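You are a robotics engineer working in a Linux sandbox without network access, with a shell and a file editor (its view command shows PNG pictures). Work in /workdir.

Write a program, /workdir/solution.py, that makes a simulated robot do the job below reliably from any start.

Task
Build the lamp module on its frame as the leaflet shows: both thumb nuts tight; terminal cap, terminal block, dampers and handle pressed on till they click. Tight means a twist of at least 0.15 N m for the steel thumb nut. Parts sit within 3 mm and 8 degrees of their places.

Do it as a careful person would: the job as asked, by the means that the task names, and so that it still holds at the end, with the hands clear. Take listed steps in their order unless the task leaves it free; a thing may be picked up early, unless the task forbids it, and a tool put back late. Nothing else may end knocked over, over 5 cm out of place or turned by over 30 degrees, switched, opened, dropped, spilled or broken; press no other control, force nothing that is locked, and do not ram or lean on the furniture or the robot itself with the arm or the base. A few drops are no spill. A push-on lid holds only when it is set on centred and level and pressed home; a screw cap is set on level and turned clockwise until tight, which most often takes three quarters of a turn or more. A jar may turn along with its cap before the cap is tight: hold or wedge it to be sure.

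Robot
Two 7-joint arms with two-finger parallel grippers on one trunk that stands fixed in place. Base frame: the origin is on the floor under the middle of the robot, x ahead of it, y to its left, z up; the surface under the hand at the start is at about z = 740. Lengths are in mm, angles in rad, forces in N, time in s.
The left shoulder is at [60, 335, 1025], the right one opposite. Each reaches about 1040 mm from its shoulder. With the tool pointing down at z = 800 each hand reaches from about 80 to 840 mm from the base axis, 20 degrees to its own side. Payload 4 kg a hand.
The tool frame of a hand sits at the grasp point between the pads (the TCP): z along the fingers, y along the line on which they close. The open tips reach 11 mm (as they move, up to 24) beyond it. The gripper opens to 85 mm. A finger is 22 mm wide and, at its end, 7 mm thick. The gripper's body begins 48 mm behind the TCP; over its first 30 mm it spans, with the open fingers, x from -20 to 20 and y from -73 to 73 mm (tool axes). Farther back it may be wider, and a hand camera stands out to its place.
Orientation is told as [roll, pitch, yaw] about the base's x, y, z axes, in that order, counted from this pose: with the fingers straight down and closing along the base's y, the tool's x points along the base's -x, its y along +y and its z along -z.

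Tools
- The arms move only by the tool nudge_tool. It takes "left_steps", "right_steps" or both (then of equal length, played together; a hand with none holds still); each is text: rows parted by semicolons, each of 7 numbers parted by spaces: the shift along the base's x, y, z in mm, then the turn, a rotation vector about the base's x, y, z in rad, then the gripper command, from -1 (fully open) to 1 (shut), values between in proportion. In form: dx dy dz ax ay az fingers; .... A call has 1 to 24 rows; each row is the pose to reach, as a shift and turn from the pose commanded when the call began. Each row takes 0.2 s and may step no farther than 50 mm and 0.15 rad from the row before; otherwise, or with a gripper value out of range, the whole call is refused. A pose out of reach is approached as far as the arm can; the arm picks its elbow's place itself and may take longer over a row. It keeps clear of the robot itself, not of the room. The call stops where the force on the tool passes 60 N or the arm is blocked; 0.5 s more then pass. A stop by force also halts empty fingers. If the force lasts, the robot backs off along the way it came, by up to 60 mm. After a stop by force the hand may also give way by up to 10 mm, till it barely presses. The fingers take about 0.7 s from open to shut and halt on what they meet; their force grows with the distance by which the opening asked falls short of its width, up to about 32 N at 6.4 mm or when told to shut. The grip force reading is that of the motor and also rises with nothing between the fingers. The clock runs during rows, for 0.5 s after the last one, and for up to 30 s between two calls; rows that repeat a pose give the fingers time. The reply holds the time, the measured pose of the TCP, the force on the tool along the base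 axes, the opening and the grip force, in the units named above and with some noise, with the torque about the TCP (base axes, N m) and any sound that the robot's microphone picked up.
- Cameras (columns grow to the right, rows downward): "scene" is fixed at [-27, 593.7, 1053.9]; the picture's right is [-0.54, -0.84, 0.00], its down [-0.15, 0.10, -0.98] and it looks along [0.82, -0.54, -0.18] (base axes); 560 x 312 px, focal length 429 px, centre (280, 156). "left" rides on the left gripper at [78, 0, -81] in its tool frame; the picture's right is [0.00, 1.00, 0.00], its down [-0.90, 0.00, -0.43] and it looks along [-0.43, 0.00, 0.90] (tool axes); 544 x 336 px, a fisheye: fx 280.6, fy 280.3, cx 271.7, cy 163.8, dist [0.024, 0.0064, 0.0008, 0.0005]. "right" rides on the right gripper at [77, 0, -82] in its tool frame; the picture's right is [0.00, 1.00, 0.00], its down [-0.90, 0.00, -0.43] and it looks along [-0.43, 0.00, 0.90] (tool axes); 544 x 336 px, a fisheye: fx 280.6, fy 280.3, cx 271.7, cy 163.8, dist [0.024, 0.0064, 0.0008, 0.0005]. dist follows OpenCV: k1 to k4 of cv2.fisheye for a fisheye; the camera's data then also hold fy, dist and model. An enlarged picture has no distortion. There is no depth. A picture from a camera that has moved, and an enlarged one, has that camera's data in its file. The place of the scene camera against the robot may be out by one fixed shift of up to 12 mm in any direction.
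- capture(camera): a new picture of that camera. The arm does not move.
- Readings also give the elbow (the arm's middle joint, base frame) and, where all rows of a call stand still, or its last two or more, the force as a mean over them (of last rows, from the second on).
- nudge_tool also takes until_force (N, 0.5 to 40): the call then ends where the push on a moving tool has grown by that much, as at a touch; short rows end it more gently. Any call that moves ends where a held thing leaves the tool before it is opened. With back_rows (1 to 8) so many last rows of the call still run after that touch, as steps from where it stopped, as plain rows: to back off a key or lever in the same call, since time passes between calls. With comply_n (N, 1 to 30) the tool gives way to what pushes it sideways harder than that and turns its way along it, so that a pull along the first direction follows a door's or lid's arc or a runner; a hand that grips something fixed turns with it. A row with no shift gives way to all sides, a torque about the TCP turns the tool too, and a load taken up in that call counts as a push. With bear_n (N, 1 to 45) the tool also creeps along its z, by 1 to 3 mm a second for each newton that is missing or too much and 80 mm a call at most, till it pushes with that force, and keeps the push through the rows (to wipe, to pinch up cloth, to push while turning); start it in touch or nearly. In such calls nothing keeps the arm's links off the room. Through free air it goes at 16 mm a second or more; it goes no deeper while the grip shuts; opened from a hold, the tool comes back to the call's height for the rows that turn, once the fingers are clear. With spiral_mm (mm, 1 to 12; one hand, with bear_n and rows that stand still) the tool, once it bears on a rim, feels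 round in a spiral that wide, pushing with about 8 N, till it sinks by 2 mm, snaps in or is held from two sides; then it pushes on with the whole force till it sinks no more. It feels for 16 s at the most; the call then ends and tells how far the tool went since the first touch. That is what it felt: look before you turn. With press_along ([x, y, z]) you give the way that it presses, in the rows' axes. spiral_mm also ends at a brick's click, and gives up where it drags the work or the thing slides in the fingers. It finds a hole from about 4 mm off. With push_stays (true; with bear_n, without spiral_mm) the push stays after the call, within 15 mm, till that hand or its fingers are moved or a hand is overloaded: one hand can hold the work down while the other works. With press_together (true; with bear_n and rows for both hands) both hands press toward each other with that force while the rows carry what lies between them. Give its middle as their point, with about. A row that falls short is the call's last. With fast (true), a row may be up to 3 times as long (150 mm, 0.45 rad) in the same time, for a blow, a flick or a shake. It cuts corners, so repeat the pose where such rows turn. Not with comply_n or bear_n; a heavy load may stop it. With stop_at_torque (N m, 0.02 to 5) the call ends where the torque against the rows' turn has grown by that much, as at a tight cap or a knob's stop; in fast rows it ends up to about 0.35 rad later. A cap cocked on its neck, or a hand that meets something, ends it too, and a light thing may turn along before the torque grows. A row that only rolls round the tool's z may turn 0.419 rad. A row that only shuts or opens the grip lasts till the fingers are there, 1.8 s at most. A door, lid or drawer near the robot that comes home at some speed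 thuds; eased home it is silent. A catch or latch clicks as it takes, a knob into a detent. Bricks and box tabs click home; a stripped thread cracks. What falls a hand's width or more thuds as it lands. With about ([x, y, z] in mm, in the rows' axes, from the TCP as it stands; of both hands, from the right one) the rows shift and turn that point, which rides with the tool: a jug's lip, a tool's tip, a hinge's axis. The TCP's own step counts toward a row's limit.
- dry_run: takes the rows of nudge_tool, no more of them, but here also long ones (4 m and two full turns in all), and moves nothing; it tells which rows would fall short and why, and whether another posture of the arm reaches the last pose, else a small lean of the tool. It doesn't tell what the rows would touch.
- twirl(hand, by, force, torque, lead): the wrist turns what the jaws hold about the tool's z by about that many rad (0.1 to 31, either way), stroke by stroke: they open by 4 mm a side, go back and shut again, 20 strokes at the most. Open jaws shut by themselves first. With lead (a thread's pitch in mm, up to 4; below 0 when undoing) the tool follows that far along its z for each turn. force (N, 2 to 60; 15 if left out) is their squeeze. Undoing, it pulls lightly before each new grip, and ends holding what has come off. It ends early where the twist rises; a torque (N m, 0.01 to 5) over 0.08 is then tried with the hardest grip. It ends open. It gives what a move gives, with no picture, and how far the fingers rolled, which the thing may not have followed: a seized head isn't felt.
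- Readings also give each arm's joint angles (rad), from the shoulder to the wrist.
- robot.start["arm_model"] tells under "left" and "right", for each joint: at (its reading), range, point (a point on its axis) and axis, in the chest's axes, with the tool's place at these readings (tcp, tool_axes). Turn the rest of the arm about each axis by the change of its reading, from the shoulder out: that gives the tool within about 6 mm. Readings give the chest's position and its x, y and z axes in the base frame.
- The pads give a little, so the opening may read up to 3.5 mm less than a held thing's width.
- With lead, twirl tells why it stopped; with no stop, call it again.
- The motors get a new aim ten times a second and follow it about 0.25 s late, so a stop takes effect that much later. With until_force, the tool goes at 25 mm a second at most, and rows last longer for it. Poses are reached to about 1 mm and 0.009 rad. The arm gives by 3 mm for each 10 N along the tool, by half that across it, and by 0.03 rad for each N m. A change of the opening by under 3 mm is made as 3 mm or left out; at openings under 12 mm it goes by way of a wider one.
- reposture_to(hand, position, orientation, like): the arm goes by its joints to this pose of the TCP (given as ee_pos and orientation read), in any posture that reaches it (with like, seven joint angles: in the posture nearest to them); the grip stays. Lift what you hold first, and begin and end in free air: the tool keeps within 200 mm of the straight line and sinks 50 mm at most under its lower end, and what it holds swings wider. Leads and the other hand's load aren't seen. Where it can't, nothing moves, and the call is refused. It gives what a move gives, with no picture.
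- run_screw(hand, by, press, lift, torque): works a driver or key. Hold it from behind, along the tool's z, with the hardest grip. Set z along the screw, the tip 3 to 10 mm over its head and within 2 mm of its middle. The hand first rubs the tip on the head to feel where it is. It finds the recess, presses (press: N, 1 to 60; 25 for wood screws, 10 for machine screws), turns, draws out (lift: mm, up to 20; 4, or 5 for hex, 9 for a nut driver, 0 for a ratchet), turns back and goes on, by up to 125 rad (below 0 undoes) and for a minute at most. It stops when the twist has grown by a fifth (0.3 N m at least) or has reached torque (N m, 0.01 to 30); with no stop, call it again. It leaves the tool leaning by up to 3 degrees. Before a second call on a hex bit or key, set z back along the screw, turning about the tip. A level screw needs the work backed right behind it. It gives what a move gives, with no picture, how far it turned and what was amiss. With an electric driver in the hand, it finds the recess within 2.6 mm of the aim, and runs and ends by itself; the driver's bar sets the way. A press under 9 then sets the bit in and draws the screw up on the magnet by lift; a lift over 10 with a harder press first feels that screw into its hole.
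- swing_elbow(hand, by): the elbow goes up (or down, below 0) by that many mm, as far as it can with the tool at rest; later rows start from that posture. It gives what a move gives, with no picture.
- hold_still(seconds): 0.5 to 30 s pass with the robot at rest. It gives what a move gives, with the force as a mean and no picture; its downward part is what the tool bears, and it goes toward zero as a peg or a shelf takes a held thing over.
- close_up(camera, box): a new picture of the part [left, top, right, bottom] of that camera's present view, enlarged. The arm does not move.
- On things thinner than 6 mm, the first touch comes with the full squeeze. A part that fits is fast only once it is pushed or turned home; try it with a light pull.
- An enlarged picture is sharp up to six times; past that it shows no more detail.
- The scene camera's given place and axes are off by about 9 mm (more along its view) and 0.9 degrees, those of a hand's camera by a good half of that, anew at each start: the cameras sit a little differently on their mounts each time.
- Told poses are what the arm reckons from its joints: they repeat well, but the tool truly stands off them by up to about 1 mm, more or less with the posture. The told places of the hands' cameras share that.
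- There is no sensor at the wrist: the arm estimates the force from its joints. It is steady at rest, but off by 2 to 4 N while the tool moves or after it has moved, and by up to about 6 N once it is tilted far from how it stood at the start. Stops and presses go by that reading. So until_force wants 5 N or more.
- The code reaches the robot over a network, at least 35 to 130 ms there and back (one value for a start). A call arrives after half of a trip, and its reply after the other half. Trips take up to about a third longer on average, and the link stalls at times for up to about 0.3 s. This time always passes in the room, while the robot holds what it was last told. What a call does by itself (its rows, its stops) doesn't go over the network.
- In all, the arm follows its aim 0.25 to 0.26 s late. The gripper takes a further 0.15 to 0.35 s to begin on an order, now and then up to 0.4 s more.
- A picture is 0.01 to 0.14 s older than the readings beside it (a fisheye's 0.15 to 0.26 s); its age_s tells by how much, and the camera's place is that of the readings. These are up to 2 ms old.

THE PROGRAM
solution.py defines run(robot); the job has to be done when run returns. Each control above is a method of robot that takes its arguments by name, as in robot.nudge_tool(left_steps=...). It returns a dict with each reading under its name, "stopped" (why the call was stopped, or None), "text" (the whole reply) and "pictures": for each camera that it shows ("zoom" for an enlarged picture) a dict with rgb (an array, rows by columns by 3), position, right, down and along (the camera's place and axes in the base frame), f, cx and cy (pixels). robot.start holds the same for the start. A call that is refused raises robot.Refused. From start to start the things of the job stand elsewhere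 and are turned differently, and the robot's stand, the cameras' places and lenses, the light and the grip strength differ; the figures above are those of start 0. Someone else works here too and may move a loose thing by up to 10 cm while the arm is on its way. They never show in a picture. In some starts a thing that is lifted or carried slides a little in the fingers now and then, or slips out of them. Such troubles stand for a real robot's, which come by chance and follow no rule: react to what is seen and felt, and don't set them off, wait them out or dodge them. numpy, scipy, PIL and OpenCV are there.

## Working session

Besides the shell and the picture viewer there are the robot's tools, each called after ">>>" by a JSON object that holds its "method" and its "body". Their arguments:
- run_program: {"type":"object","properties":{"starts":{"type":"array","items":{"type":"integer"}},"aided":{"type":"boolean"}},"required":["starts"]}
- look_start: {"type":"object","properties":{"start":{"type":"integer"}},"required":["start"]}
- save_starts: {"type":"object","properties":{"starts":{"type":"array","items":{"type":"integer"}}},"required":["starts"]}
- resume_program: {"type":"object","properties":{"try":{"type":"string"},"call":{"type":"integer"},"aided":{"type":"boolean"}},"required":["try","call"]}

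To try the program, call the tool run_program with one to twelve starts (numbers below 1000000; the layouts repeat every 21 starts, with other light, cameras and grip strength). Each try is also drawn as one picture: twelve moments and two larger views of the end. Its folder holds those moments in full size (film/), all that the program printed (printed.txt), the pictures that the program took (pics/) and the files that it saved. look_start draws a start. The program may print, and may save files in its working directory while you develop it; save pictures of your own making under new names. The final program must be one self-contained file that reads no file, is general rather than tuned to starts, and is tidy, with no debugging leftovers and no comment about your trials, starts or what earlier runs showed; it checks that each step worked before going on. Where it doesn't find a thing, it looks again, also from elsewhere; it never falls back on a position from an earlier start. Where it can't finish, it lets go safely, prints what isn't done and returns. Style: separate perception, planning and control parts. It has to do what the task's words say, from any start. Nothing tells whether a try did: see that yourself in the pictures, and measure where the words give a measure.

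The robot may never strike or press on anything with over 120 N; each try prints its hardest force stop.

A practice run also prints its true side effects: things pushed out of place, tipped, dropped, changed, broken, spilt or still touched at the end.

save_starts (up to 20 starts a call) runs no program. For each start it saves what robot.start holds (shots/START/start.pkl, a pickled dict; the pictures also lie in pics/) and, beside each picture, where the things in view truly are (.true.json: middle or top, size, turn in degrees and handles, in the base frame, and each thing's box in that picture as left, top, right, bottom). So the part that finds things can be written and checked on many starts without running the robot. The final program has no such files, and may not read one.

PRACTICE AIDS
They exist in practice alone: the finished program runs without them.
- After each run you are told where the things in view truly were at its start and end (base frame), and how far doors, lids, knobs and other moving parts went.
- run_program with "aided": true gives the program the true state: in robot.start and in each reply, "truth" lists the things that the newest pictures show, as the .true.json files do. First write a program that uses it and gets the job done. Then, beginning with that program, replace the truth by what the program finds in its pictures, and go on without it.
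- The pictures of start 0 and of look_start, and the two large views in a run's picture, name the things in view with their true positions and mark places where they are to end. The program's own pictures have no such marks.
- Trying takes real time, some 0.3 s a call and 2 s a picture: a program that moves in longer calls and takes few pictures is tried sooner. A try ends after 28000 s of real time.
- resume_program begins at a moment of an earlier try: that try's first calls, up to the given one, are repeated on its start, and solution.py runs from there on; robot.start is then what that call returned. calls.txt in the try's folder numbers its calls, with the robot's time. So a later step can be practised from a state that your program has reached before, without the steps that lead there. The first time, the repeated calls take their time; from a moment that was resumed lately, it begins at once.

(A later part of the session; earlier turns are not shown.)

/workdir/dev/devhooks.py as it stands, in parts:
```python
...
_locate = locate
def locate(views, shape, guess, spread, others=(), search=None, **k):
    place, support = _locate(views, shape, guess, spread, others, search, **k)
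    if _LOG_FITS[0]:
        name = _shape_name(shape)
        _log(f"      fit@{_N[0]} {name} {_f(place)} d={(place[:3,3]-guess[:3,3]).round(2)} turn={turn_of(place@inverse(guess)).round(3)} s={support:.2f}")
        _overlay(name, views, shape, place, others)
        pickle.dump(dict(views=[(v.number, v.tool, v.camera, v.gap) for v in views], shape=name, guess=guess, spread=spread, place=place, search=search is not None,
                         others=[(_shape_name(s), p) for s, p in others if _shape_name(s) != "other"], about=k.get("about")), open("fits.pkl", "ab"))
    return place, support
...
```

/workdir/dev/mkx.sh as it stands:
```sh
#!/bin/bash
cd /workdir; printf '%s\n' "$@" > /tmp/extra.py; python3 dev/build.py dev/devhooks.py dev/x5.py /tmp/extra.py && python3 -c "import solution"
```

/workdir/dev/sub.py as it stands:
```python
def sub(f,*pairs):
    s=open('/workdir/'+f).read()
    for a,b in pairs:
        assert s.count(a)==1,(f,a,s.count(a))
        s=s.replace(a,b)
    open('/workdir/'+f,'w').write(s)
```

>>> {"method": "run_program", "body": {"starts": [57,58,59,60,61,62,63,64,65,66,67,68], "aided": false}}

```text
start 57: the program ran to its end; ended at 961 s after 704 calls; force stops 0; side effects: none; picture: runs/022_start57/film.png
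truly, at the start (base frame, mm): lamp frame middle [728.0, 59.0, 759.0], turned -59.0 degrees; front glass middle [608.0, 157.0, 745.0], turned -116.0 degrees; vent screen middle [751.0, -148.0, 762.0], turned 4.0 degrees; vent screen middle [754.0, -183.0, 762.0], turned 4.0 degrees; reflector lamp middle [752.0, 203.0, 768.0], turned -83.0 degrees; clamp plate middle [824.0, 321.0, 747.0], turned -111.0 degrees; air duct middle [757.0, -221.0, 764.0], turned 4.0 degrees; hour counter card middle [759.0, -258.0, 762.0], turned 4.0 degrees; steel thumb nut middle [529.0, 209.0, 755.0], turned -121.0 degrees; blue damper middle [569.0, 20.0, 748.0], turned -57.0 degrees; steel thumb nut middle [728.0, 381.0, 755.0], turned -117.0 degrees; blue damper middle [555.0, -122.0, 748.0], turned -101.0 degrees; terminal cap middle [698.0, 253.0, 748.0], turned -106.0 degrees; terminal block middle [799.0, -80.0, 752.0], turned -107.0 degrees; lamp handle middle [555.0, -215.0, 759.0], turned -110.0 degrees; slotted parts holder middle [755.0, -203.0, 748.0], turned -86.0 degrees
truly, at the end (base frame, mm): lamp frame middle [699.0, 36.0, 759.0], turned -77.0 degrees; front glass middle [550.0, 113.0, 745.0], turned 105.0 degrees; vent screen middle [751.0, -148.0, 762.0], turned 4.0 degrees; vent screen middle [754.0, -183.0, 762.0], turned 4.0 degrees; reflector lamp middle [752.0, 203.0, 768.0], turned -83.0 degrees; clamp plate middle [824.0, 321.0, 747.0], turned -111.0 degrees; air duct middle [757.0, -221.0, 764.0], turned 4.0 degrees; hour counter card middle [759.0, -258.0, 762.0], turned 4.0 degrees; steel thumb nut middle [529.0, 209.0, 755.0], turned -121.0 degrees; blue damper middle [569.0, 20.0, 748.0], turned -57.0 degrees; steel thumb nut middle [728.0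, 381.0, 755.0], turned -117.0 degrees; blue damper middle [555.0, -122.0, 748.0], turned -101.0 degrees; terminal cap middle [698.0, 253.0, 748.0], turned -106.0 degrees; terminal block middle [799.0, -80.0, 752.0], turned -107.0 degrees; lamp handle middle [555.0, -215.0, 759.0], turned -110.0 degrees; slotted parts holder middle [755.0, -203.0, 748.0], turned -86.0 degrees
Trouble: locate() takes from 4 to 6 positional arguments but 7 were given.
Trouble: locate() takes from 4 to 6 positional arguments but 7 were given.
Trouble: locate() takes from 4 to 6 positional arguments but 7 were given.
Trouble: locate() takes from 4 to 6 positional arguments but 7 were given.
Trouble: locate() takes from 4 to 6 positional arguments but 7 were given.
Trouble: locate() takes from 4 to 6 positional arguments but 7 were given.
Not done: front glass, lamp, vent screen, vent screen, clamp plate, thumb nut, thumb nut, terminal cap, air duct, terminal block, hour counter card, damper, damper, handle

start 58: the program ran to its end; ended at 992 s after 692 calls; force stops 0; side effects: none; picture: runs/022_start58/film.png
truly, at the start (base frame, mm): lamp frame middle [714.0, 26.0, 759.0], turned -121.0 degrees; front glass middle [648.0, 169.0, 745.0], turned -80.0 degrees; vent screen middle [736.0, -177.0, 762.0], turned 20.0 degrees; vent screen middle [748.0, -210.0, 762.0], turned 20.0 degrees; reflector lamp middle [723.0, 177.0, 768.0], turned -82.0 degrees; clamp plate middle [776.0, 308.0, 747.0], turned -63.0 degrees; air duct middle [761.0, -245.0, 764.0], turned 20.0 degrees; hour counter card middle [774.0, -280.0, 762.0], turned 20.0 degrees; steel thumb nut middle [533.0, 212.0, 755.0], turned -78.0 degrees; blue damper middle [566.0, -82.0, 748.0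], turned -97.0 degrees; steel thumb nut middle [653.0, 285.0, 755.0], turned -124.0 degrees; blue damper middle [530.0, -95.0, 748.0], turned -67.0 degrees; terminal cap middle [805.0, 195.0, 748.0], turned -109.0 degrees; terminal block middle [715.0, -98.0, 752.0], turned -93.0 degrees; lamp handle middle [543.0, -133.0, 759.0], turned -99.0 degrees; slotted parts holder middle [755.0, -228.0, 748.0], turned -70.0 degrees
truly, at the end (base frame, mm): lamp frame middle [681.0, 33.0, 759.0], turned -102.0 degrees; front glass middle [550.0, 55.0, 745.0], turned -45.0 degrees; vent screen middle [736.0, -177.0, 762.0], turned 20.0 degrees; vent screen middle [748.0, -210.0, 762.0], turned 20.0 degrees; reflector lamp middle [723.0, 177.0, 768.0], turned -82.0 degrees; clamp plate middle [776.0, 308.0, 747.0], turned -63.0 degrees; air duct middle [761.0, -245.0, 764.0], turned 20.0 degrees; hour counter card middle [774.0, -280.0, 762.0], turned 20.0 degrees; steel thumb nut middle [533.0, 212.0, 755.0], turned -78.0 degrees; blue damper middle [566.0, -82.0, 748.0], turned -97.0 degrees; steel thumb nut middle [653.0, 285.0, 755.0], turned -124.0 degrees; blue damper middle [530.0, -95.0, 748.0], turned -67.0 degrees; terminal cap middle [805.0, 195.0, 748.0], turned -109.0 degrees; terminal block middle [715.0, -98.0, 752.0], turned -93.0 degrees; lamp handle middle [543.0, -133.0, 759.0], turned -99.0 degrees; slotted parts holder middle [755.0, -228.0, 748.0], turned -70.0 degrees
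Trouble: the front glass is not where it was.
Trouble: locate() takes from 4 to 6 positional arguments but 7 were given.
Trouble: locate() takes from 4 to 6 positional arguments but 7 were given.
Trouble: locate() takes from 4 to 6 positional arguments but 7 were given.
Trouble: locate() takes from 4 to 6 positional arguments but 7 were given.
Trouble: locate() takes from 4 to 6 positional arguments but 7 were given.
Not done: front glass, lamp, vent screen, vent screen, clamp plate, thumb nut, thumb nut, terminal cap, air duct, terminal block, hour counter card, damper, damper, handle

start 59: the program ran to its end; ended at 983 s after 700 calls; force stops 0; side effects: none; picture: runs/022_start59/film.png
truly, at the start (base frame, mm): lamp frame middle [679.0, 19.0, 759.0], turned -99.0 degrees; front glass middle [575.0, 136.0, 745.0], turned -71.0 degrees; vent screen middle [772.0, -144.0, 762.0], turned -4.0 degrees; vent screen middle [769.0, -179.0, 762.0], turned -4.0 degrees; reflector lamp middle [799.0, 144.0, 768.0], turned -77.0 degrees; clamp plate middle [702.0, 191.0, 747.0], turned -116.0 degrees; air duct middle [766.0, -217.0, 764.0], turned -4.0 degrees; hour counter card middle [764.0, -254.0, 762.0], turned -4.0 degrees; steel thumb nut middle [529.0, 272.0, 755.0], turned -106.0 degrees; blue damper middle [575.0, -90.0, 748.0], turned -82.0 degrees; steel thumb nut middle [748.0, 361.0, 755.0], turned -66.0 degrees; blue damper middle [681.0, -168.0, 748.0], turned -78.0 degrees; terminal cap middle [776.0, 253.0, 748.0], turned -110.0 degrees; terminal block middle [797.0, -81.0, 752.0], turned -120.0 degrees; lamp handle middle [590.0, -197.0, 759.0], turned -66.0 degrees; slotted parts holder middle [768.0, -199.0, 748.0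], turned -94.0 degrees
truly, at the end (base frame, mm): lamp frame middle [679.0, 19.0, 759.0], turned -99.0 degrees; front glass middle [550.0, 41.0, 745.0], turned -165.0 degrees; vent screen middle [772.0, -144.0, 762.0], turned -4.0 degrees; vent screen middle [769.0, -179.0, 762.0], turned -4.0 degrees; reflector lamp middle [799.0, 144.0, 768.0], turned -77.0 degrees; clamp plate middle [702.0, 191.0, 747.0], turned -116.0 degrees; air duct middle [766.0, -217.0, 764.0], turned -4.0 degrees; hour counter card middle [764.0, -254.0, 762.0], turned -4.0 degrees; steel thumb nut middle [529.0, 272.0, 755.0], turned -106.0 degrees; blue damper middle [575.0, -90.0, 748.0], turned -82.0 degrees; steel thumb nut middle [748.0, 361.0, 755.0], turned -66.0 degrees; blue damper middle [681.0, -168.0, 748.0], turned -78.0 degrees; terminal cap middle [776.0, 253.0, 748.0], turned -110.0 degrees; terminal block middle [797.0, -81.0, 752.0], turned -120.0 degrees; lamp handle middle [590.0, -197.0, 759.0], turned -66.0 degrees; slotted parts holder middle [768.0, -199.0, 748.0], turned -94.0 degrees
Trouble: locate() takes from 4 to 6 positional arguments but 7 were given.
Trouble: locate() takes from 4 to 6 positional arguments but 7 were given.
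Trouble: locate() takes from 4 to 6 positional arguments but 7 were given.
Trouble: locate() takes from 4 to 6 positional arguments but 7 were given.
Trouble: locate() takes from 4 to 6 positional arguments but 7 were given.
Trouble: locate() takes from 4 to 6 positional arguments but 7 were given.
Not done: front glass, lamp, vent screen, vent screen, clamp plate, thumb nut, thumb nut, terminal cap, air duct, terminal block, hour counter card, damper, damper, handle

start 60: the program ran to its end; ended at 754 s after 564 calls; force stops 0; side effects: none; picture: runs/022_start60/film.png
truly, at the start (base frame, mm): lamp frame middle [658.0, 27.0, 759.0], turned -74.0 degrees; front glass middle [615.0, 191.0, 745.0], turned -55.0 degrees; vent screen middle [770.0, -110.0, 762.0], turned -8.0 degrees; vent screen middle [765.0, -145.0, 762.0], turned -8.0 degrees; reflector lamp middle [804.0, 98.0, 768.0], turned -78.0 degrees; clamp plate middle [746.0, 285.0, 747.0], turned -99.0 degrees; air duct middle [760.0, -182.0, 764.0], turned -8.0 degrees; hour counter card middle [755.0, -219.0, 762.0], turned -8.0 degrees; steel thumb nut middle [611.0, 275.0, 755.0], turned -66.0 degrees; blue damper middle [555.0, 9.0, 748.0], turned -84.0 degrees; steel thumb nut middle [673.0, 342.0, 755.0], turned -73.0 degrees; blue damper middle [578.0, -116.0, 748.0], turned -86.0 degrees; terminal cap middle [724.0, 190.0, 748.0], turned -121.0 degrees; terminal block middle [800.0, -46.0, 752.0], turned -127.0 degrees; lamp handle middle [631.0, -241.0, 759.0], turned -113.0 degrees; slotted parts holder middle [762.0, -165.0, 748.0], turned -98.0 degrees
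truly, at the end (base frame, mm): lamp frame middle [658.0, 33.0, 759.0], turned -92.0 degrees; front glass middle [522.0, 72.0, 745.0], turned 101.0 degrees; vent screen middle [770.0, -110.0, 762.0], turned -8.0 degrees; vent screen middle [765.0, -145.0, 762.0], turned -8.0 degrees; reflector lamp middle [804.0, 98.0, 768.0], turned -78.0 degrees; clamp plate middle [746.0, 285.0, 747.0], turned -99.0 degrees; air duct middle [760.0, -182.0, 764.0], turned -8.0 degrees; hour counter card middle [755.0, -219.0, 762.0], turned -8.0 degrees; steel thumb nut middle [611.0, 275.0, 755.0], turned -66.0 degrees; blue damper middle [497.0, 23.0, 747.0], turned 119.0 degrees; steel thumb nut middle [673.0, 342.0, 755.0], turned -73.0 degrees; blue damper middle [578.0, -116.0, 748.0], turned -86.0 degrees; terminal cap middle [724.0, 190.0, 748.0], turned -121.0 degrees; lamp handle middle [631.0, -241.0, 759.0], turned -113.0 degrees; slotted parts holder middle [762.0, -165.0, 748.0], turned -98.0 degrees
Trouble: the left hand was stopped: stopped in row 13 (left hand): the held thing left the tool; the commanded pose is now the measured one.
Trouble: locate() takes from 4 to 6 positional arguments but 7 were given.
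Trouble: locate() takes from 4 to 6 positional arguments but 7 were given.
Trouble: the left hand was stopped: stopped in row 13 (left hand): the held thing left the tool; the commanded pose is now the measured one.
Trouble: the fingers did not close on the front glass.
Trouble: the left hand was stopped: stopped in row 4 (left hand): the held thing left the tool; the commanded pose is now the measured one.
Not done: front glass, lamp, vent screen, vent screen, clamp plate, thumb nut, thumb nut, terminal cap, air duct, terminal block, hour counter card, damper, damper, handle

start 61: the program ran to its end; ended at 997 s after 705 calls; force stops 0; side effects: none; picture: runs/022_start61/film.png
truly, at the start (base frame, mm): lamp frame middle [688.0, 50.0, 759.0], turned -109.0 degrees; front glass middle [564.0, 78.0, 745.0], turned -113.0 degrees; vent screen middle [743.0, -172.0, 762.0], turned 7.0 degrees; vent screen middle [747.0, -207.0, 762.0], turned 7.0 degrees; reflector lamp middle [744.0, 221.0, 768.0], turned -83.0 degrees; clamp plate middle [702.0, 332.0, 747.0], turned -85.0 degrees; air duct middle [751.0, -244.0, 764.0], turned 7.0 degrees; hour counter card middle [756.0, -281.0, 762.0], turned 7.0 degrees; steel thumb nut middle [593.0, 257.0, 755.0], turned -92.0 degrees; blue damper middle [556.0, -26.0, 748.0], turned -61.0 degrees; steel thumb nut middle [529.0, 255.0, 755.0], turned -72.0 degrees; blue damper middle [632.0, -85.0, 748.0], turned -79.0 degrees; terminal cap middle [816.0, 218.0, 748.0], turned -91.0 degrees; terminal block middle [736.0, -107.0, 752.0], turned -111.0 degrees; lamp handle middle [554.0, -88.0, 759.0], turned -74.0 degrees; slotted parts holder middle [749.0, -227.0, 748.0], turned -83.0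 degrees
truly, at the end (base frame, mm): lamp frame middle [667.0, 50.0, 759.0], turned -96.0 degrees; front glass middle [536.0, 70.0, 745.0], turned 135.0 degrees; vent screen middle [743.0, -172.0, 762.0], turned 7.0 degrees; vent screen middle [747.0, -207.0, 762.0], turned 7.0 degrees; reflector lamp middle [744.0, 221.0, 768.0], turned -83.0 degrees; clamp plate middle [702.0, 332.0, 747.0], turned -85.0 degrees; air duct middle [751.0, -244.0, 764.0], turned 7.0 degrees; hour counter card middle [756.0, -281.0, 762.0], turned 7.0 degrees; steel thumb nut middle [593.0, 257.0, 755.0], turned -92.0 degrees; blue damper middle [556.0, -26.0, 748.0], turned -61.0 degrees; steel thumb nut middle [529.0, 255.0, 755.0], turned -72.0 degrees; blue damper middle [632.0, -85.0, 748.0], turned -79.0 degrees; terminal cap middle [816.0, 218.0, 748.0], turned -91.0 degrees; terminal block middle [736.0, -107.0, 752.0], turned -111.0 degrees; lamp handle middle [554.0, -88.0, 759.0], turned -74.0 degrees; slotted parts holder middle [749.0, -227.0, 748.0], turned -83.0 degrees
Trouble: locate() takes from 4 to 6 positional arguments but 7 were given.
Trouble: locate() takes from 4 to 6 positional arguments but 7 were given.
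Trouble: locate() takes from 4 to 6 positional arguments but 7 were given.
Trouble: locate() takes from 4 to 6 positional arguments but 7 were given.
Trouble: locate() takes from 4 to 6 positional arguments but 7 were given.
Trouble: locate() takes from 4 to 6 positional arguments but 7 were given.
Not done: front glass, lamp, vent screen, vent screen, clamp plate, thumb nut, thumb nut, terminal cap, air duct, terminal block, hour counter card, damper, damper, handle

start 62: the program ran to its end; ended at 961 s after 690 calls; force stops 0; side effects: none; picture: runs/022_start62/film.png
truly, at the start (base frame, mm): lamp frame middle [699.0, 68.0, 759.0], turned -92.0 degrees; front glass middle [615.0, 147.0, 745.0], turned -104.0 degrees; vent screen middle [775.0, -158.0, 762.0], turned -4.0 degrees; vent screen middle [772.0, -193.0, 762.0], turned -4.0 degrees; reflector lamp middle [739.0, 220.0, 768.0], turned -112.0 degrees; clamp plate middle [801.0, 347.0, 747.0], turned -95.0 degrees; air duct middle [769.0, -231.0, 764.0], turned -4.0 degrees; hour counter card middle [767.0, -268.0, 762.0], turned -4.0 degrees; steel thumb nut middle [719.0, 315.0, 755.0], turned -67.0 degrees; blue damper middle [712.0, -57.0, 748.0], turned -119.0 degrees; steel thumb nut middle [551.0, 319.0, 755.0], turned -65.0 degrees; blue damper middle [541.0, -81.0, 748.0], turned -84.0 degrees; terminal cap middle [826.0, 266.0, 748.0], turned -104.0 degrees; terminal block middle [587.0, -65.0, 752.0], turned -101.0 degrees; lamp handle middle [539.0, -133.0, 759.0], turned -116.0 degrees; slotted parts holder middle [771.0, -213.0, 748.0], turned -94.0 degrees
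truly, at the end (base frame, mm): lamp frame middle [699.0, 68.0, 759.0], turned -92.0 degrees; front glass middle [565.0, 71.0, 745.0], turned 135.0 degrees; vent screen middle [775.0, -158.0, 762.0], turned -4.0 degrees; vent screen middle [772.0, -193.0, 762.0], turned -4.0 degrees; reflector lamp middle [739.0, 220.0, 768.0], turned -112.0 degrees; clamp plate middle [801.0, 347.0, 747.0], turned -95.0 degrees; air duct middle [769.0, -231.0, 764.0], turned -4.0 degrees; hour counter card middle [767.0, -268.0, 762.0], turned -4.0 degrees; steel thumb nut middle [719.0, 315.0, 755.0], turned -67.0 degrees; blue damper middle [712.0, -57.0, 748.0], turned -119.0 degrees; steel thumb nut middle [551.0, 319.0, 755.0], turned -65.0 degrees; blue damper middle [541.0, -81.0, 748.0], turned -84.0 degrees; terminal cap middle [826.0, 266.0, 748.0], turned -104.0 degrees; terminal block middle [587.0, -65.0, 752.0], turned -101.0 degrees; lamp handle middle [539.0, -133.0, 759.0], turned -116.0 degrees; slotted parts holder middle [771.0, -213.0, 748.0], turned -94.0 degrees
Trouble: locate() takes from 4 to 6 positional arguments but 7 were given.
Trouble: locate() takes from 4 to 6 positional arguments but 7 were given.
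Trouble: locate() takes from 4 to 6 positional arguments but 7 were given.
Trouble: locate() takes from 4 to 6 positional arguments but 7 were given.
Trouble: locate() takes from 4 to 6 positional arguments but 7 were given.
Trouble: locate() takes from 4 to 6 positional arguments but 7 were given.
Not done: front glass, lamp, vent screen, vent screen, clamp plate, thumb nut, thumb nut, terminal cap, air duct, terminal block, hour counter card, damper, damper, handle

start 63: the program ran to its end; ended at 1004 s after 702 calls; force stops 0; side effects: none; picture: runs/022_start63/film.png
truly, at the start (base frame, mm): lamp frame middle [716.0, 59.0, 759.0], turned -100.0 degrees; front glass middle [590.0, 194.0, 745.0], turned -60.0 degrees; vent screen middle [732.0, -183.0, 762.0], turned 7.0 degrees; vent screen middle [736.0, -218.0, 762.0], turned 7.0 degrees; reflector lamp middle [688.0, 227.0, 768.0], turned -103.0 degrees; clamp plate middle [792.0, 351.0, 747.0], turned -57.0 degrees; air duct middle [740.0, -256.0, 764.0], turned 7.0 degrees; hour counter card middle [745.0, -292.0, 762.0], turned 7.0 degrees; steel thumb nut middle [537.0, 168.0, 755.0], turned -117.0 degrees; blue damper middle [576.0, -91.0, 748.0], turned -83.0 degrees; steel thumb nut middle [712.0, 386.0, 755.0], turned -94.0 degrees; blue damper middle [633.0, -126.0, 748.0], turned -124.0 degrees; terminal cap middle [845.0, 162.0, 748.0], turned -98.0 degrees; terminal block middle [803.0, -67.0, 752.0], turned -56.0 degrees; lamp handle middle [557.0, -155.0, 759.0], turned -74.0 degrees; slotted parts holder middle [738.0, -238.0, 748.0], turned -83.0 degrees
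truly, at the end (base frame, mm): lamp frame middle [681.0, 53.0, 759.0], turned -100.0 degrees; front glass middle [613.0, -36.0, 750.0], turned 31.0 degrees; vent screen middle [732.0, -183.0, 762.0], turned 7.0 degrees; vent screen middle [736.0, -218.0, 762.0], turned 7.0 degrees; reflector lamp middle [688.0, 227.0, 768.0], turned -103.0 degrees; clamp plate middle [792.0, 351.0, 747.0], turned -57.0 degrees; air duct middle [740.0, -256.0, 764.0], turned 7.0 degrees; hour counter card middle [745.0, -292.0, 762.0], turned 7.0 degrees; steel thumb nut middle [537.0, 168.0, 755.0], turned -117.0 degrees; blue damper middle [576.0, -91.0, 748.0], turned -83.0 degrees; steel thumb nut middle [712.0, 386.0, 755.0], turned -94.0 degrees; blue damper middle [633.0, -126.0, 748.0], turned -124.0 degrees; terminal cap middle [845.0, 162.0, 748.0], turned -98.0 degrees; terminal block middle [803.0, -67.0, 752.0], turned -56.0 degrees; lamp handle middle [557.0, -155.0, 759.0], turned -74.0 degrees; slotted parts holder middle [738.0, -238.0, 748.0], turned -83.0 degrees
Trouble: locate() takes from 4 to 6 positional arguments but 7 were given.
Trouble: locate() takes from 4 to 6 positional arguments but 7 were given.
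Trouble: locate() takes from 4 to 6 positional arguments but 7 were given.
Trouble: locate() takes from 4 to 6 positional arguments but 7 were given.
Trouble: locate() takes from 4 to 6 positional arguments but 7 were given.
Trouble: the left hand was stopped: stopped in row 9 (left hand): the held thing left the tool; the commanded pose is now the measured one.
Not done: front glass, lamp, vent screen, vent screen, clamp plate, thumb nut, thumb nut, terminal cap, air duct, terminal block, hour counter card, damper, damper, handle

start 64: the program ran to its end; ended at 1029 s after 711 calls; force stops 0; side effects: none; picture: runs/022_start64/film.png
truly, at the start (base frame, mm): lamp frame middle [693.0, 31.0, 759.0], turned -62.0 degrees; front glass middle [561.0, 85.0, 745.0], turned -117.0 degrees; vent screen middle [758.0, -179.0, 762.0], turned -2.0 degrees; vent screen middle [756.0, -214.0, 762.0], turned -2.0 degrees; reflector lamp middle [746.0, 177.0, 768.0], turned -105.0 degrees; clamp plate middle [790.0, 308.0, 747.0], turned -94.0 degrees; air duct middle [755.0, -252.0, 764.0], turned -2.0 degrees; hour counter card middle [754.0, -289.0, 762.0], turned -2.0 degrees; steel thumb nut middle [674.0, 297.0, 755.0], turned -85.0 degrees; blue damper middle [593.0, -114.0, 748.0], turned -104.0 degrees; steel thumb nut middle [592.0, 331.0, 755.0], turned -55.0 degrees; blue damper middle [565.0, -165.0, 748.0], turned -105.0 degrees; terminal cap middle [858.0, 118.0, 748.0], turned -70.0 degrees; terminal block middle [650.0, -136.0, 752.0], turned -90.0 degrees; lamp handle middle [665.0, -231.0, 759.0], turned -54.0 degrees; slotted parts holder middle [756.0, -234.0, 748.0], turned -92.0 degrees
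truly, at the end (base frame, mm): lamp frame middle [671.0, 38.0, 759.0], turned -80.0 degrees; front glass middle [536.0, 41.0, 745.0], turned -45.0 degrees; vent screen middle [758.0, -179.0, 762.0], turned -2.0 degrees; vent screen middle [756.0, -214.0, 762.0], turned -2.0 degrees; reflector lamp middle [746.0, 177.0, 768.0], turned -105.0 degrees; clamp plate middle [790.0, 308.0, 747.0], turned -94.0 degrees; air duct middle [755.0, -252.0, 764.0], turned -2.0 degrees; hour counter card middle [754.0, -289.0, 762.0], turned -2.0 degrees; steel thumb nut middle [674.0, 297.0, 755.0], turned -85.0 degrees; blue damper middle [593.0, -114.0, 748.0], turned -104.0 degrees; steel thumb nut middle [592.0, 331.0, 755.0], turned -55.0 degrees; blue damper middle [565.0, -165.0, 748.0], turned -105.0 degrees; terminal cap middle [858.0, 118.0, 748.0], turned -70.0 degrees; terminal block middle [650.0, -136.0, 752.0], turned -90.0 degrees; lamp handle middle [665.0, -231.0, 759.0], turned -54.0 degrees; slotted parts holder middle [756.0, -234.0, 748.0], turned -92.0 degrees
Trouble: locate() takes from 4 to 6 positional arguments but 7 were given.
Trouble: locate() takes from 4 to 6 positional arguments but 7 were given.
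Trouble: locate() takes from 4 to 6 positional arguments but 7 were given.
Trouble: locate() takes from 4 to 6 positional arguments but 7 were given.
Trouble: locate() takes from 4 to 6 positional arguments but 7 were given.
Trouble: locate() takes from 4 to 6 positional arguments but 7 were given.
Not done: front glass, lamp, vent screen, vent screen, clamp plate, thumb nut, thumb nut, terminal cap, air duct, terminal block, hour counter card, damper, damper, handle

start 65: the program ran to its end; ended at 966 s after 702 calls; force stops 0; side effects: none; picture: runs/022_start65/film.png
truly, at the start (base frame, mm): lamp frame middle [729.0, 22.0, 759.0], turned -98.0 degrees; front glass middle [621.0, 175.0, 745.0], turned -100.0 degrees; vent screen middle [748.0, -180.0, 762.0], turned -6.0 degrees; vent screen middle [744.0, -215.0, 762.0], turned -6.0 degrees; reflector lamp middle [605.0, 84.0, 768.0], turned -80.0 degrees; clamp plate middle [764.0, 310.0, 747.0], turned -111.0 degrees; air duct middle [741.0, -253.0, 764.0], turned -6.0 degrees; hour counter card middle [737.0, -289.0, 762.0], turned -6.0 degrees; steel thumb nut middle [644.0, 270.0, 755.0], turned -101.0 degrees; blue damper middle [543.0, -41.0, 748.0], turned -74.0 degrees; steel thumb nut middle [597.0, 374.0, 755.0], turned -67.0 degrees; blue damper middle [577.0, -93.0, 748.0], turned -108.0 degrees; terminal cap middle [689.0, 167.0, 748.0], turned -94.0 degrees; terminal block middle [621.0, -22.0, 752.0], turned -98.0 degrees; lamp handle middle [656.0, -195.0, 759.0], turned -66.0 degrees; slotted parts holder middle [742.0, -235.0, 748.0], turned -96.0 degrees
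truly, at the end (base frame, mm): lamp frame middle [709.0, 36.0, 759.0], turned -92.0 degrees; front glass middle [566.0, 190.0, 745.0], turned -90.0 degrees; vent screen middle [748.0, -180.0, 762.0], turned -6.0 degrees; vent screen middle [744.0, -215.0, 762.0], turned -6.0 degrees; reflector lamp middle [605.0, 84.0, 768.0], turned -80.0 degrees; clamp plate middle [764.0, 310.0, 747.0], turned -111.0 degrees; air duct middle [741.0, -253.0, 764.0], turned -6.0 degrees; hour counter card middle [737.0, -289.0, 762.0], turned -6.0 degrees; steel thumb nut middle [644.0, 270.0, 755.0], turned -101.0 degrees; blue damper middle [543.0, -41.0, 748.0], turned -74.0 degrees; steel thumb nut middle [597.0, 374.0, 755.0], turned -67.0 degrees; blue damper middle [577.0, -93.0, 748.0], turned -108.0 degrees; terminal cap middle [689.0, 167.0, 748.0], turned -94.0 degrees; terminal block middle [621.0, -22.0, 752.0], turned -98.0 degrees; lamp handle middle [656.0, -195.0, 759.0], turned -66.0 degrees; slotted parts holder middle [742.0, -235.0, 748.0], turned -96.0 degrees
Trouble: locate() takes from 4 to 6 positional arguments but 7 were given.
Trouble: locate() takes from 4 to 6 positional arguments but 7 were given.
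Trouble: locate() takes from 4 to 6 positional arguments but 7 were given.
Trouble: locate() takes from 4 to 6 positional arguments but 7 were given.
Trouble: locate() takes from 4 to 6 positional arguments but 7 were given.
Trouble: locate() takes from 4 to 6 positional arguments but 7 were given.
Not done: front glass, lamp, vent screen, vent screen, clamp plate, thumb nut, thumb nut, terminal cap, air duct, terminal block, hour counter card, damper, damper, handle

start 66: the program ran to its end; ended at 749 s after 542 calls; force stops 0; side effects: none; picture: runs/022_start66/film.png
truly, at the start (base frame, mm): lamp frame middle [682.0, 59.0, 759.0], turned -102.0 degrees; front glass middle [625.0, 231.0, 745.0], turned -62.0 degrees; vent screen middle [754.0, -183.0, 762.0], turned 13.0 degrees; vent screen middle [762.0, -217.0, 762.0], turned 13.0 degrees; reflector lamp middle [690.0, 198.0, 768.0], turned -92.0 degrees; clamp plate middle [713.0, 362.0, 747.0], turned -61.0 degrees; air duct middle [771.0, -254.0, 764.0], turned 13.0 degrees; hour counter card middle [779.0, -290.0, 762.0], turned 13.0 degrees; steel thumb nut middle [533.0, 266.0, 755.0], turned -69.0 degrees; blue damper middle [590.0, 6.0, 748.0], turned -70.0 degrees; steel thumb nut middle [629.0, 375.0, 755.0], turned -74.0 degrees; blue damper middle [545.0, -120.0, 748.0], turned -66.0 degrees; terminal cap middle [795.0, 149.0, 748.0], turned -104.0 degrees; terminal block middle [657.0, -76.0, 752.0], turned -109.0 degrees; lamp handle middle [628.0, -258.0, 759.0], turned -122.0 degrees; slotted parts holder middle [766.0, -236.0, 748.0], turned -77.0 degrees
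truly, at the end (base frame, mm): lamp frame middle [676.0, 45.0, 759.0], turned -96.0 degrees; front glass middle [551.0, 84.0, 745.0], turned 176.0 degrees; vent screen middle [754.0, -183.0, 762.0], turned 13.0 degrees; vent screen middle [762.0, -217.0, 762.0], turned 13.0 degrees; reflector lamp middle [690.0, 198.0, 768.0], turned -92.0 degrees; clamp plate middle [713.0, 362.0, 747.0], turned -61.0 degrees; air duct middle [771.0, -254.0, 764.0], turned 13.0 degrees; hour counter card middle [779.0, -290.0, 762.0], turned 13.0 degrees; steel thumb nut middle [533.0, 266.0, 755.0], turned -69.0 degrees; blue damper middle [590.0, 6.0, 748.0], turned -70.0 degrees; steel thumb nut middle [629.0, 375.0, 755.0], turned -74.0 degrees; blue damper middle [545.0, -120.0, 748.0], turned -66.0 degrees; terminal cap middle [795.0, 149.0, 748.0], turned -104.0 degrees; terminal block middle [657.0, -76.0, 752.0], turned -109.0 degrees; lamp handle middle [628.0, -258.0, 759.0], turned -122.0 degrees; slotted parts holder middle [766.0, -236.0, 748.0], turned -77.0 degrees
Trouble: locate() takes from 4 to 6 positional arguments but 7 were given.
Trouble: the left hand was stopped: stopped in row 11 (left hand): the held thing left the tool; the commanded pose is now the measured one.
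Trouble: locate() takes from 4 to 6 positional arguments but 7 were given.
Trouble: the fingers did not close on the front glass.
Trouble: the left hand was stopped: stopped in row 4 (left hand): the held thing left the tool; the commanded pose is now the measured one.
Trouble: the fingers did not close on the front glass.
Trouble: the left hand was stopped: stopped in row 4 (left hand): the held thing left the tool; the commanded pose is now the measured one.
Not done: front glass, lamp, vent screen, vent screen, clamp plate, thumb nut, thumb nut, terminal cap, air duct, terminal block, hour counter card, damper, damper, handle

start 67: the program ran to its end; ended at 984 s after 706 calls; force stops 0; side effects: none; picture: runs/022_start67/film.png
truly, at the start (base frame, mm): lamp frame middle [725.0, 68.0, 759.0], turned -72.0 degrees; front glass middle [561.0, 106.0, 745.0], turned -98.0 degrees; vent screen middle [762.0, -116.0, 762.0], turned -9.0 degrees; vent screen middle [756.0, -150.0, 762.0], turned -9.0 degrees; reflector lamp middle [716.0, 209.0, 768.0], turned -94.0 degrees; clamp plate middle [749.0, 319.0, 747.0], turned -71.0 degrees; air duct middle [750.0, -188.0, 764.0], turned -9.0 degrees; hour counter card middle [744.0, -224.0, 762.0], turned -9.0 degrees; steel thumb nut middle [567.0, 221.0, 755.0], turned -124.0 degrees; blue damper middle [614.0, -73.0, 748.0], turned -76.0 degrees; steel thumb nut middle [531.0, 314.0, 755.0], turned -88.0 degrees; blue damper middle [606.0, -198.0, 748.0], turned -106.0 degrees; terminal cap middle [836.0, 217.0, 748.0], turned -123.0 degrees; terminal block middle [556.0, -4.0, 752.0], turned -62.0 degrees; lamp handle middle [537.0, -139.0, 759.0], turned -58.0 degrees
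truly, at the end (base frame, mm): lamp frame middle [696.0, 47.0, 759.0], turned -90.0 degrees; front glass middle [565.0, 100.0, 745.0], turned -75.0 degrees; vent screen middle [762.0, -116.0, 762.0], turned -9.0 degrees; vent screen middle [756.0, -150.0, 762.0], turned -9.0 degrees; reflector lamp middle [716.0, 209.0, 768.0], turned -94.0 degrees; clamp plate middle [749.0, 319.0, 747.0], turned -71.0 degrees; air duct middle [750.0, -188.0, 764.0], turned -9.0 degrees; hour counter card middle [744.0, -224.0, 762.0], turned -9.0 degrees; steel thumb nut middle [567.0, 221.0, 755.0], turned -124.0 degrees; blue damper middle [614.0, -73.0, 748.0], turned -76.0 degrees; steel thumb nut middle [531.0, 314.0, 755.0], turned -88.0 degrees; blue damper middle [606.0, -198.0, 748.0], turned -106.0 degrees; terminal cap middle [836.0, 217.0, 748.0], turned -123.0 degrees; terminal block middle [556.0, -4.0, 752.0], turned -62.0 degrees; lamp handle middle [537.0, -139.0, 759.0], turned -58.0 degrees; slotted parts holder middle [753.0, -170.0, 748.0], turned -99.0 degrees
Trouble: locate() takes from 4 to 6 positional arguments but 7 were given.
Trouble: locate() takes from 4 to 6 positional arguments but 7 were given.
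Trouble: locate() takes from 4 to 6 positional arguments but 7 were given.
Trouble: locate() takes from 4 to 6 positional arguments but 7 were given.
Trouble: locate() takes from 4 to 6 positional arguments but 7 were given.
Trouble: locate() takes from 4 to 6 positional arguments but 7 were given.
Not done: front glass, lamp, vent screen, vent screen, clamp plate, thumb nut, thumb nut, terminal cap, air duct, terminal block, hour counter card, damper, damper, handle

start 68: the program ran to its end; ended at 1027 s after 717 calls; force stops 0; side effects: none; picture: runs/022_start68/film.png
truly, at the start (base frame, mm): lamp frame middle [666.0, 55.0, 759.0], turned -118.0 degrees; front glass middle [664.0, 198.0, 745.0], turned -79.0 degrees; vent screen middle [769.0, -153.0, 762.0], turned -3.0 degrees; vent screen middle [767.0, -188.0, 762.0], turned -3.0 degrees; reflector lamp middle [829.0, 104.0, 768.0], turned -108.0 degrees; clamp plate middle [810.0, 317.0, 747.0], turned -99.0 degrees; air duct middle [765.0, -226.0, 764.0], turned -3.0 degrees; hour counter card middle [763.0, -263.0, 762.0], turned -3.0 degrees; steel thumb nut middle [568.0, 271.0, 755.0], turned -127.0 degrees; blue damper middle [574.0, -122.0, 748.0], turned -91.0 degrees; steel thumb nut middle [550.0, 322.0, 755.0], turned -127.0 degrees; blue damper middle [545.0, -45.0, 748.0], turned -105.0 degrees; terminal cap middle [740.0, 236.0, 748.0], turned -91.0 degrees; terminal block middle [791.0, -55.0, 752.0], turned -121.0 degrees; lamp handle middle [637.0, -215.0, 759.0], turned -96.0 degrees; slotted parts holder middle [766.0, -208.0, 748.0], turned -93.0 degrees
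truly, at the end (base frame, mm): lamp frame middle [660.0, 49.0, 759.0], turned -100.0 degrees; front glass middle [535.0, 100.0, 745.0], turned 15.0 degrees; vent screen middle [769.0, -153.0, 762.0], turned -3.0 degrees; vent screen middle [767.0, -188.0, 762.0], turned -3.0 degrees; reflector lamp middle [829.0, 104.0, 768.0], turned -108.0 degrees; clamp plate middle [810.0, 317.0, 747.0], turned -99.0 degrees; air duct middle [765.0, -226.0, 764.0], turned -3.0 degrees; hour counter card middle [763.0, -263.0, 762.0], turned -3.0 degrees; steel thumb nut middle [568.0, 271.0, 755.0], turned -127.0 degrees; blue damper middle [574.0, -122.0, 748.0], turned -91.0 degrees; steel thumb nut middle [550.0, 322.0, 755.0], turned -127.0 degrees; blue damper middle [545.0, -45.0, 748.0], turned -105.0 degrees; terminal cap middle [740.0, 236.0, 748.0], turned -91.0 degrees; lamp handle middle [637.0, -215.0, 759.0], turned -96.0 degrees; slotted parts holder middle [766.0, -208.0, 748.0], turned -93.0 degrees
Trouble: locate() takes from 4 to 6 positional arguments but 7 were given.
Trouble: locate() takes from 4 to 6 positional arguments but 7 were given.
Trouble: locate() takes from 4 to 6 positional arguments but 7 were given.
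Trouble: locate() takes from 4 to 6 positional arguments but 7 were given.
Trouble: locate() takes from 4 to 6 positional arguments but 7 were given.
Trouble: locate() takes from 4 to 6 positional arguments but 7 were given.
Not done: front glass, lamp, vent screen, vent screen, clamp plate, thumb nut, thumb nut, terminal cap, air duct, terminal block, hour counter card, damper, damper, handle
```

```bash
cd /workdir; python3 - <<'E'
exec(open('dev/sub.py').read())
s=open('dev/devhooks.py').read()
if 'search=None, about=None, **k' not in s:
    sub('dev/devhooks.py',("def locate(views, shape, guess, spread, others=(), search=None, **k):\n    place, support = _locate(views, shape, guess, spread, others, search, **k)",
    "def locate(views, shape, guess, spread, others=(), search=None, about=None, **k):\n    place, support = _locate(views, shape, guess, spread, others, search, about, **k)"),('about=k.get("about"))','about=about)'))
E
for s in 60 66 63; do echo "== $s"; grep -v "^      fit@.*frame\|seen \|^  File\|^    [a-z^~].*(.*)\s*$\|\^\^\^\|~~~" runs/022_start$s/log.txt | grep "GRIP\|TROUBLE\|stray\|SET_DOWN\|stopped\|heard\|RELAY" | sed 's/F=\[.*gap/gap/' | cut -c1-190 | head -32; done
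```

```text
== 60
  GRIP #52 t=69 frame(656.57 29.58 740.00 | -0.000 -0.000 -1.298) plan[left w58.2 tip[-25.   0.  18.] lean0.00 c1.7]
  GRIP #67 t=91 front glass(614.89 190.87 739.74 | 0.000 0.000 0.622) plan[left w32 tip[0. 0. 6.] lean0.00 c2.8]
      #79 t=109.0 l nudge {} pos=[657.0, 38.0, 869.8] yaw=1.532 gap=0.0 ['stopped in row 13 (left hand): the held thing left the tool; the commanded pose is now the measured one']
!! TROUBLE #79 in insert: the left hand was stopped: stopped in row 13 (left hand): the held thing left the tool; the commanded pose is now the measured one
  GRIP #197 t=264 front glass(587.21 36.74 740.00 | 0.000 0.000 -2.303) plan[right w32 tip[-4.  0.  6.] lean0.09 c4.4]
  SET_DOWN #213 t=293 right
      #215 t=301.7 r nudge {'until_force': 6} pos=[521.0, 114.7, 770.9] yaw=-3.141 gap=32.1 ["stopped in row 22 (right hand): the force on the tool changed by as much as was asked; the comma
      #216 t=303.3 r nudge {'until_force': 6} pos=[521.1, 114.8, 770.9] yaw=-3.141 gap=32.1 ["stopped in row 5 (right hand): the force on the tool changed by as much as was asked; the comman
  GRIP #318 t=422 front glass(520.40 114.62 740.00 | 0.000 0.000 -3.140) plan[left w32 tip[0. 0. 6.] lean0.00 c2.8]
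  SET_DOWN #335 t=453 left
      #337 t=461.2 l nudge {'until_force': 6} pos=[520.4, 115.6, 769.6] yaw=1.838 gap=32.1 ["stopped in row 21 (left hand): the force on the tool changed by as much as was asked; the command
      #338 t=462.6 l nudge {'until_force': 6} pos=[520.4, 115.6, 769.6] yaw=1.838 gap=32.1 ["stopped in row 4 (left hand): the force on the tool changed by as much as was asked; the commande
  GRIP #440 t=583 front glass(520.67 115.16 740.00 | 0.000 0.000 -2.875) plan[left w32 tip[0. 0. 6.] lean0.00 c2.8]
      #452 t=604.6 l nudge {} pos=[575.4, 83.2, 869.8] yaw=2.651 gap=0.0 ['heard: thud', 'stopped in row 13 (left hand): the held thing left the tool; the commanded pose is now the measured 
!! TROUBLE #452 in insert: the left hand was stopped: stopped in row 13 (left hand): the held thing left the tool; the commanded pose is now the measured one
  GRIP #553 t=725 front glass(519.28 79.84 740.00 | 0.000 0.000 -2.949) plan[left w32 tip[0. 0. 6.] lean0.00 c2.8]
!! TROUBLE #561 in grip: the fingers did not close on the front glass
      #562 t=748.6 l nudge {} pos=[519.6, 80.2, 782.3] yaw=-2.951 gap=0.0 ['stopped in row 4 (left hand): the held thing left the tool; the commanded pose is now the measured one']
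!! TROUBLE #562 in clear_hands: the left hand was stopped: stopped in row 4 (left hand): the held thing left the tool; the commanded pose is now the measured one
== 66
  GRIP #52 t=73 frame(683.32 63.56 740.00 | -0.002 0.000 -1.782) plan[left w58.2 tip[-25.   0.  18.] lean0.00 c1.7]
  GRIP #67 t=97 front glass(625.94 231.35 739.79 | -0.000 0.000 0.489) plan[left w32 tip[0. 0. 6.] lean0.00 c2.8]
  SET_DOWN #84 t=122 left
      #86 t=130.8 l nudge {'until_force': 6} pos=[549.8, 99.9, 770.0] yaw=1.829 gap=31.9 ["stopped in row 22 (left hand): the force on the tool changed by as much as was asked; the commanded
      #87 t=132.3 l nudge {'until_force': 6} pos=[550.0, 99.8, 770.0] yaw=1.829 gap=31.9 ["stopped in row 4 (left hand): the force on the tool changed by as much as was asked; the commanded 
  GRIP #189 t=261 front glass(549.86 100.03 740.00 | 0.000 0.000 0.256) plan[left w32 tip[0. 0. 6.] lean0.00 c2.8]
      #201 t=283.5 l nudge {} pos=[666.6, 53.1, 871.1] yaw=1.49 gap=0.0 ['stopped in row 11 (left hand): the held thing left the tool; the commanded pose is now the measured one']
!! TROUBLE #201 in insert: the left hand was stopped: stopped in row 11 (left hand): the held thing left the tool; the commanded pose is now the measured one
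  GRIP #301 t=406 front glass(596.89 49.74 740.00 | 0.000 0.000 -2.963) plan[right w32 tip[-4.  0.  6.] lean0.18 c2.8]
  SET_DOWN #318 t=443 right
      #320 t=452.4 r nudge {'until_force': 6} pos=[550.6, 100.3, 769.3] yaw=-3.14 gap=31.9 ["stopped in row 23 (right hand): the force on the tool changed by as much as was asked; the comman
      #321 t=454.0 r nudge {'until_force': 6} pos=[550.7, 100.5, 769.3] yaw=-3.14 gap=31.9 ["stopped in row 5 (right hand): the force on the tool changed by as much as was asked; the command
  GRIP #422 t=578 front glass(551.33 100.67 740.00 | 0.000 0.000 3.134) plan[left w32 tip[0. 0. 6.] lean0.00 c2.8]
!! TROUBLE #430 in grip: the fingers did not close on the front glass
      #431 t=598.1 l nudge {} pos=[551.8, 100.7, 782.2] yaw=3.14 gap=0.0 ['stopped in row 4 (left hand): the held thing left the tool; the commanded pose is now the measured one']
!! TROUBLE #431 in clear_hands: the left hand was stopped: stopped in row 4 (left hand): the held thing left the tool; the commanded pose is now the measured one
  GRIP #531 t=724 front glass(551.71 91.95 740.00 | 0.000 0.000 3.132) plan[left w32 tip[0. 0. 6.] lean0.00 c2.8]
!! TROUBLE #539 in grip: the fingers did not close on the front glass
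      #540 t=744.0 l nudge {} pos=[553.0, 91.4, 782.5] yaw=3.128 gap=0.0 ['stopped in row 4 (left hand): the held thing left the tool; the commanded pose is now the measured one']
!! TROUBLE #540 in clear_hands: the left hand was stopped: stopped in row 4 (left hand): the held thing left the tool; the commanded pose is now the measured one
== 63
  GRIP #52 t=71 frame(716.08 63.33 740.00 | -0.000 0.000 -1.750) plan[left w58.2 tip[-25.   0.  18.] lean0.00 c1.9]
  GRIP #67 t=94 front glass(588.52 194.84 739.67 | 0.000 0.000 0.517) plan[left w32 tip[0. 0. 6.] lean0.00 c2.8]
  SET_DOWN #84 t=118 left
      #86 t=126.0 l nudge {'until_force': 6} pos=[550.0, 70.1, 770.3] yaw=0.785 gap=31.8 ["stopped in row 20 (left hand): the force on the tool changed by as much as was asked; the commanded
      #87 t=127.4 l nudge {'until_force': 6} pos=[550.0, 70.1, 770.3] yaw=0.785 gap=31.8 ["stopped in row 4 (left hand): the force on the tool changed by as much as was asked; the commanded 
  GRIP #191 t=264 front glass(549.55 69.76 740.00 | 0.000 0.000 -2.353) plan[left w32 tip[0. 0. 6.] lean0.00 c2.8]
  SET_DOWN #208 t=296 left
      #210 t=305.0 l nudge {'until_force': 6} pos=[549.8, 68.8, 769.8] yaw=0.782 gap=31.8 ["stopped in row 23 (left hand): the force on the tool changed by as much as was asked; the commande
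      #211 t=306.5 l nudge {'until_force': 6} pos=[549.9, 69.1, 769.8] yaw=0.782 gap=31.8 ["stopped in row 5 (left hand): the force on the tool changed by as much as was asked; the commanded
  GRIP #315 t=437 front glass(550.18 69.20 740.00 | 0.000 0.000 0.781) plan[left w32 tip[0. 0. 6.] lean0.00 c2.8]
  SET_DOWN #332 t=473 left
      #334 t=481.4 l nudge {'until_force': 6} pos=[550.5, 71.0, 769.3] yaw=0.784 gap=31.8 ["stopped in row 22 (left hand): the force on the tool changed by as much as was asked; the commande
      #335 t=482.9 l nudge {'until_force': 6} pos=[550.6, 70.9, 769.3] yaw=0.784 gap=31.8 ["stopped in row 4 (left hand): the force on the tool changed by as much as was asked; the commanded
  GRIP #439 t=617 front glass(550.47 70.53 740.00 | 0.000 0.000 -2.356) plan[left w32 tip[0. 0. 6.] lean0.00 c2.8]
  SET_DOWN #456 t=650 left
      #458 t=658.8 l nudge {'until_force': 6} pos=[550.2, 69.5, 769.7] yaw=0.784 gap=31.8 ["stopped in row 22 (left hand): the force on the tool changed by as much as was asked; the commande
      #459 t=660.2 l nudge {'until_force': 6} pos=[550.2, 69.5, 769.7] yaw=0.784 gap=31.8 ["stopped in row 4 (left hand): the force on the tool changed by as much as was asked; the commanded
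  GRIP #563 t=794 front glass(550.28 69.58 740.00 | 0.000 0.000 -2.356) plan[left w32 tip[0. 0. 6.] lean0.00 c2.8]
  SET_DOWN #580 t=826 left
      #582 t=835.1 l nudge {'until_force': 6} pos=[549.5, 70.2, 769.1] yaw=0.782 gap=31.8 ["stopped in row 21 (left hand): the force on the tool changed by as much as was asked; the commande
      #583 t=836.5 l nudge {'until_force': 6} pos=[549.5, 70.1, 769.1] yaw=0.782 gap=31.8 ["stopped in row 4 (left hand): the force on the tool changed by as much as was asked; the commanded
  GRIP #687 t=972 front glass(549.32 69.53 740.00 | 0.000 0.000 -2.357) plan[left w32 tip[0. 0. 6.] lean0.00 c2.8]
      #699 t=998.0 l nudge {} pos=[596.4, 65.1, 869.1] yaw=2.003 gap=0.0 ['stopped in row 9 (left hand): the held thing left the tool; the commanded pose is now the measured one']
!! TROUBLE #699 in insert: the left hand was stopped: stopped in row 9 (left hand): the held thing left the tool; the commanded pose is now the measured one
```

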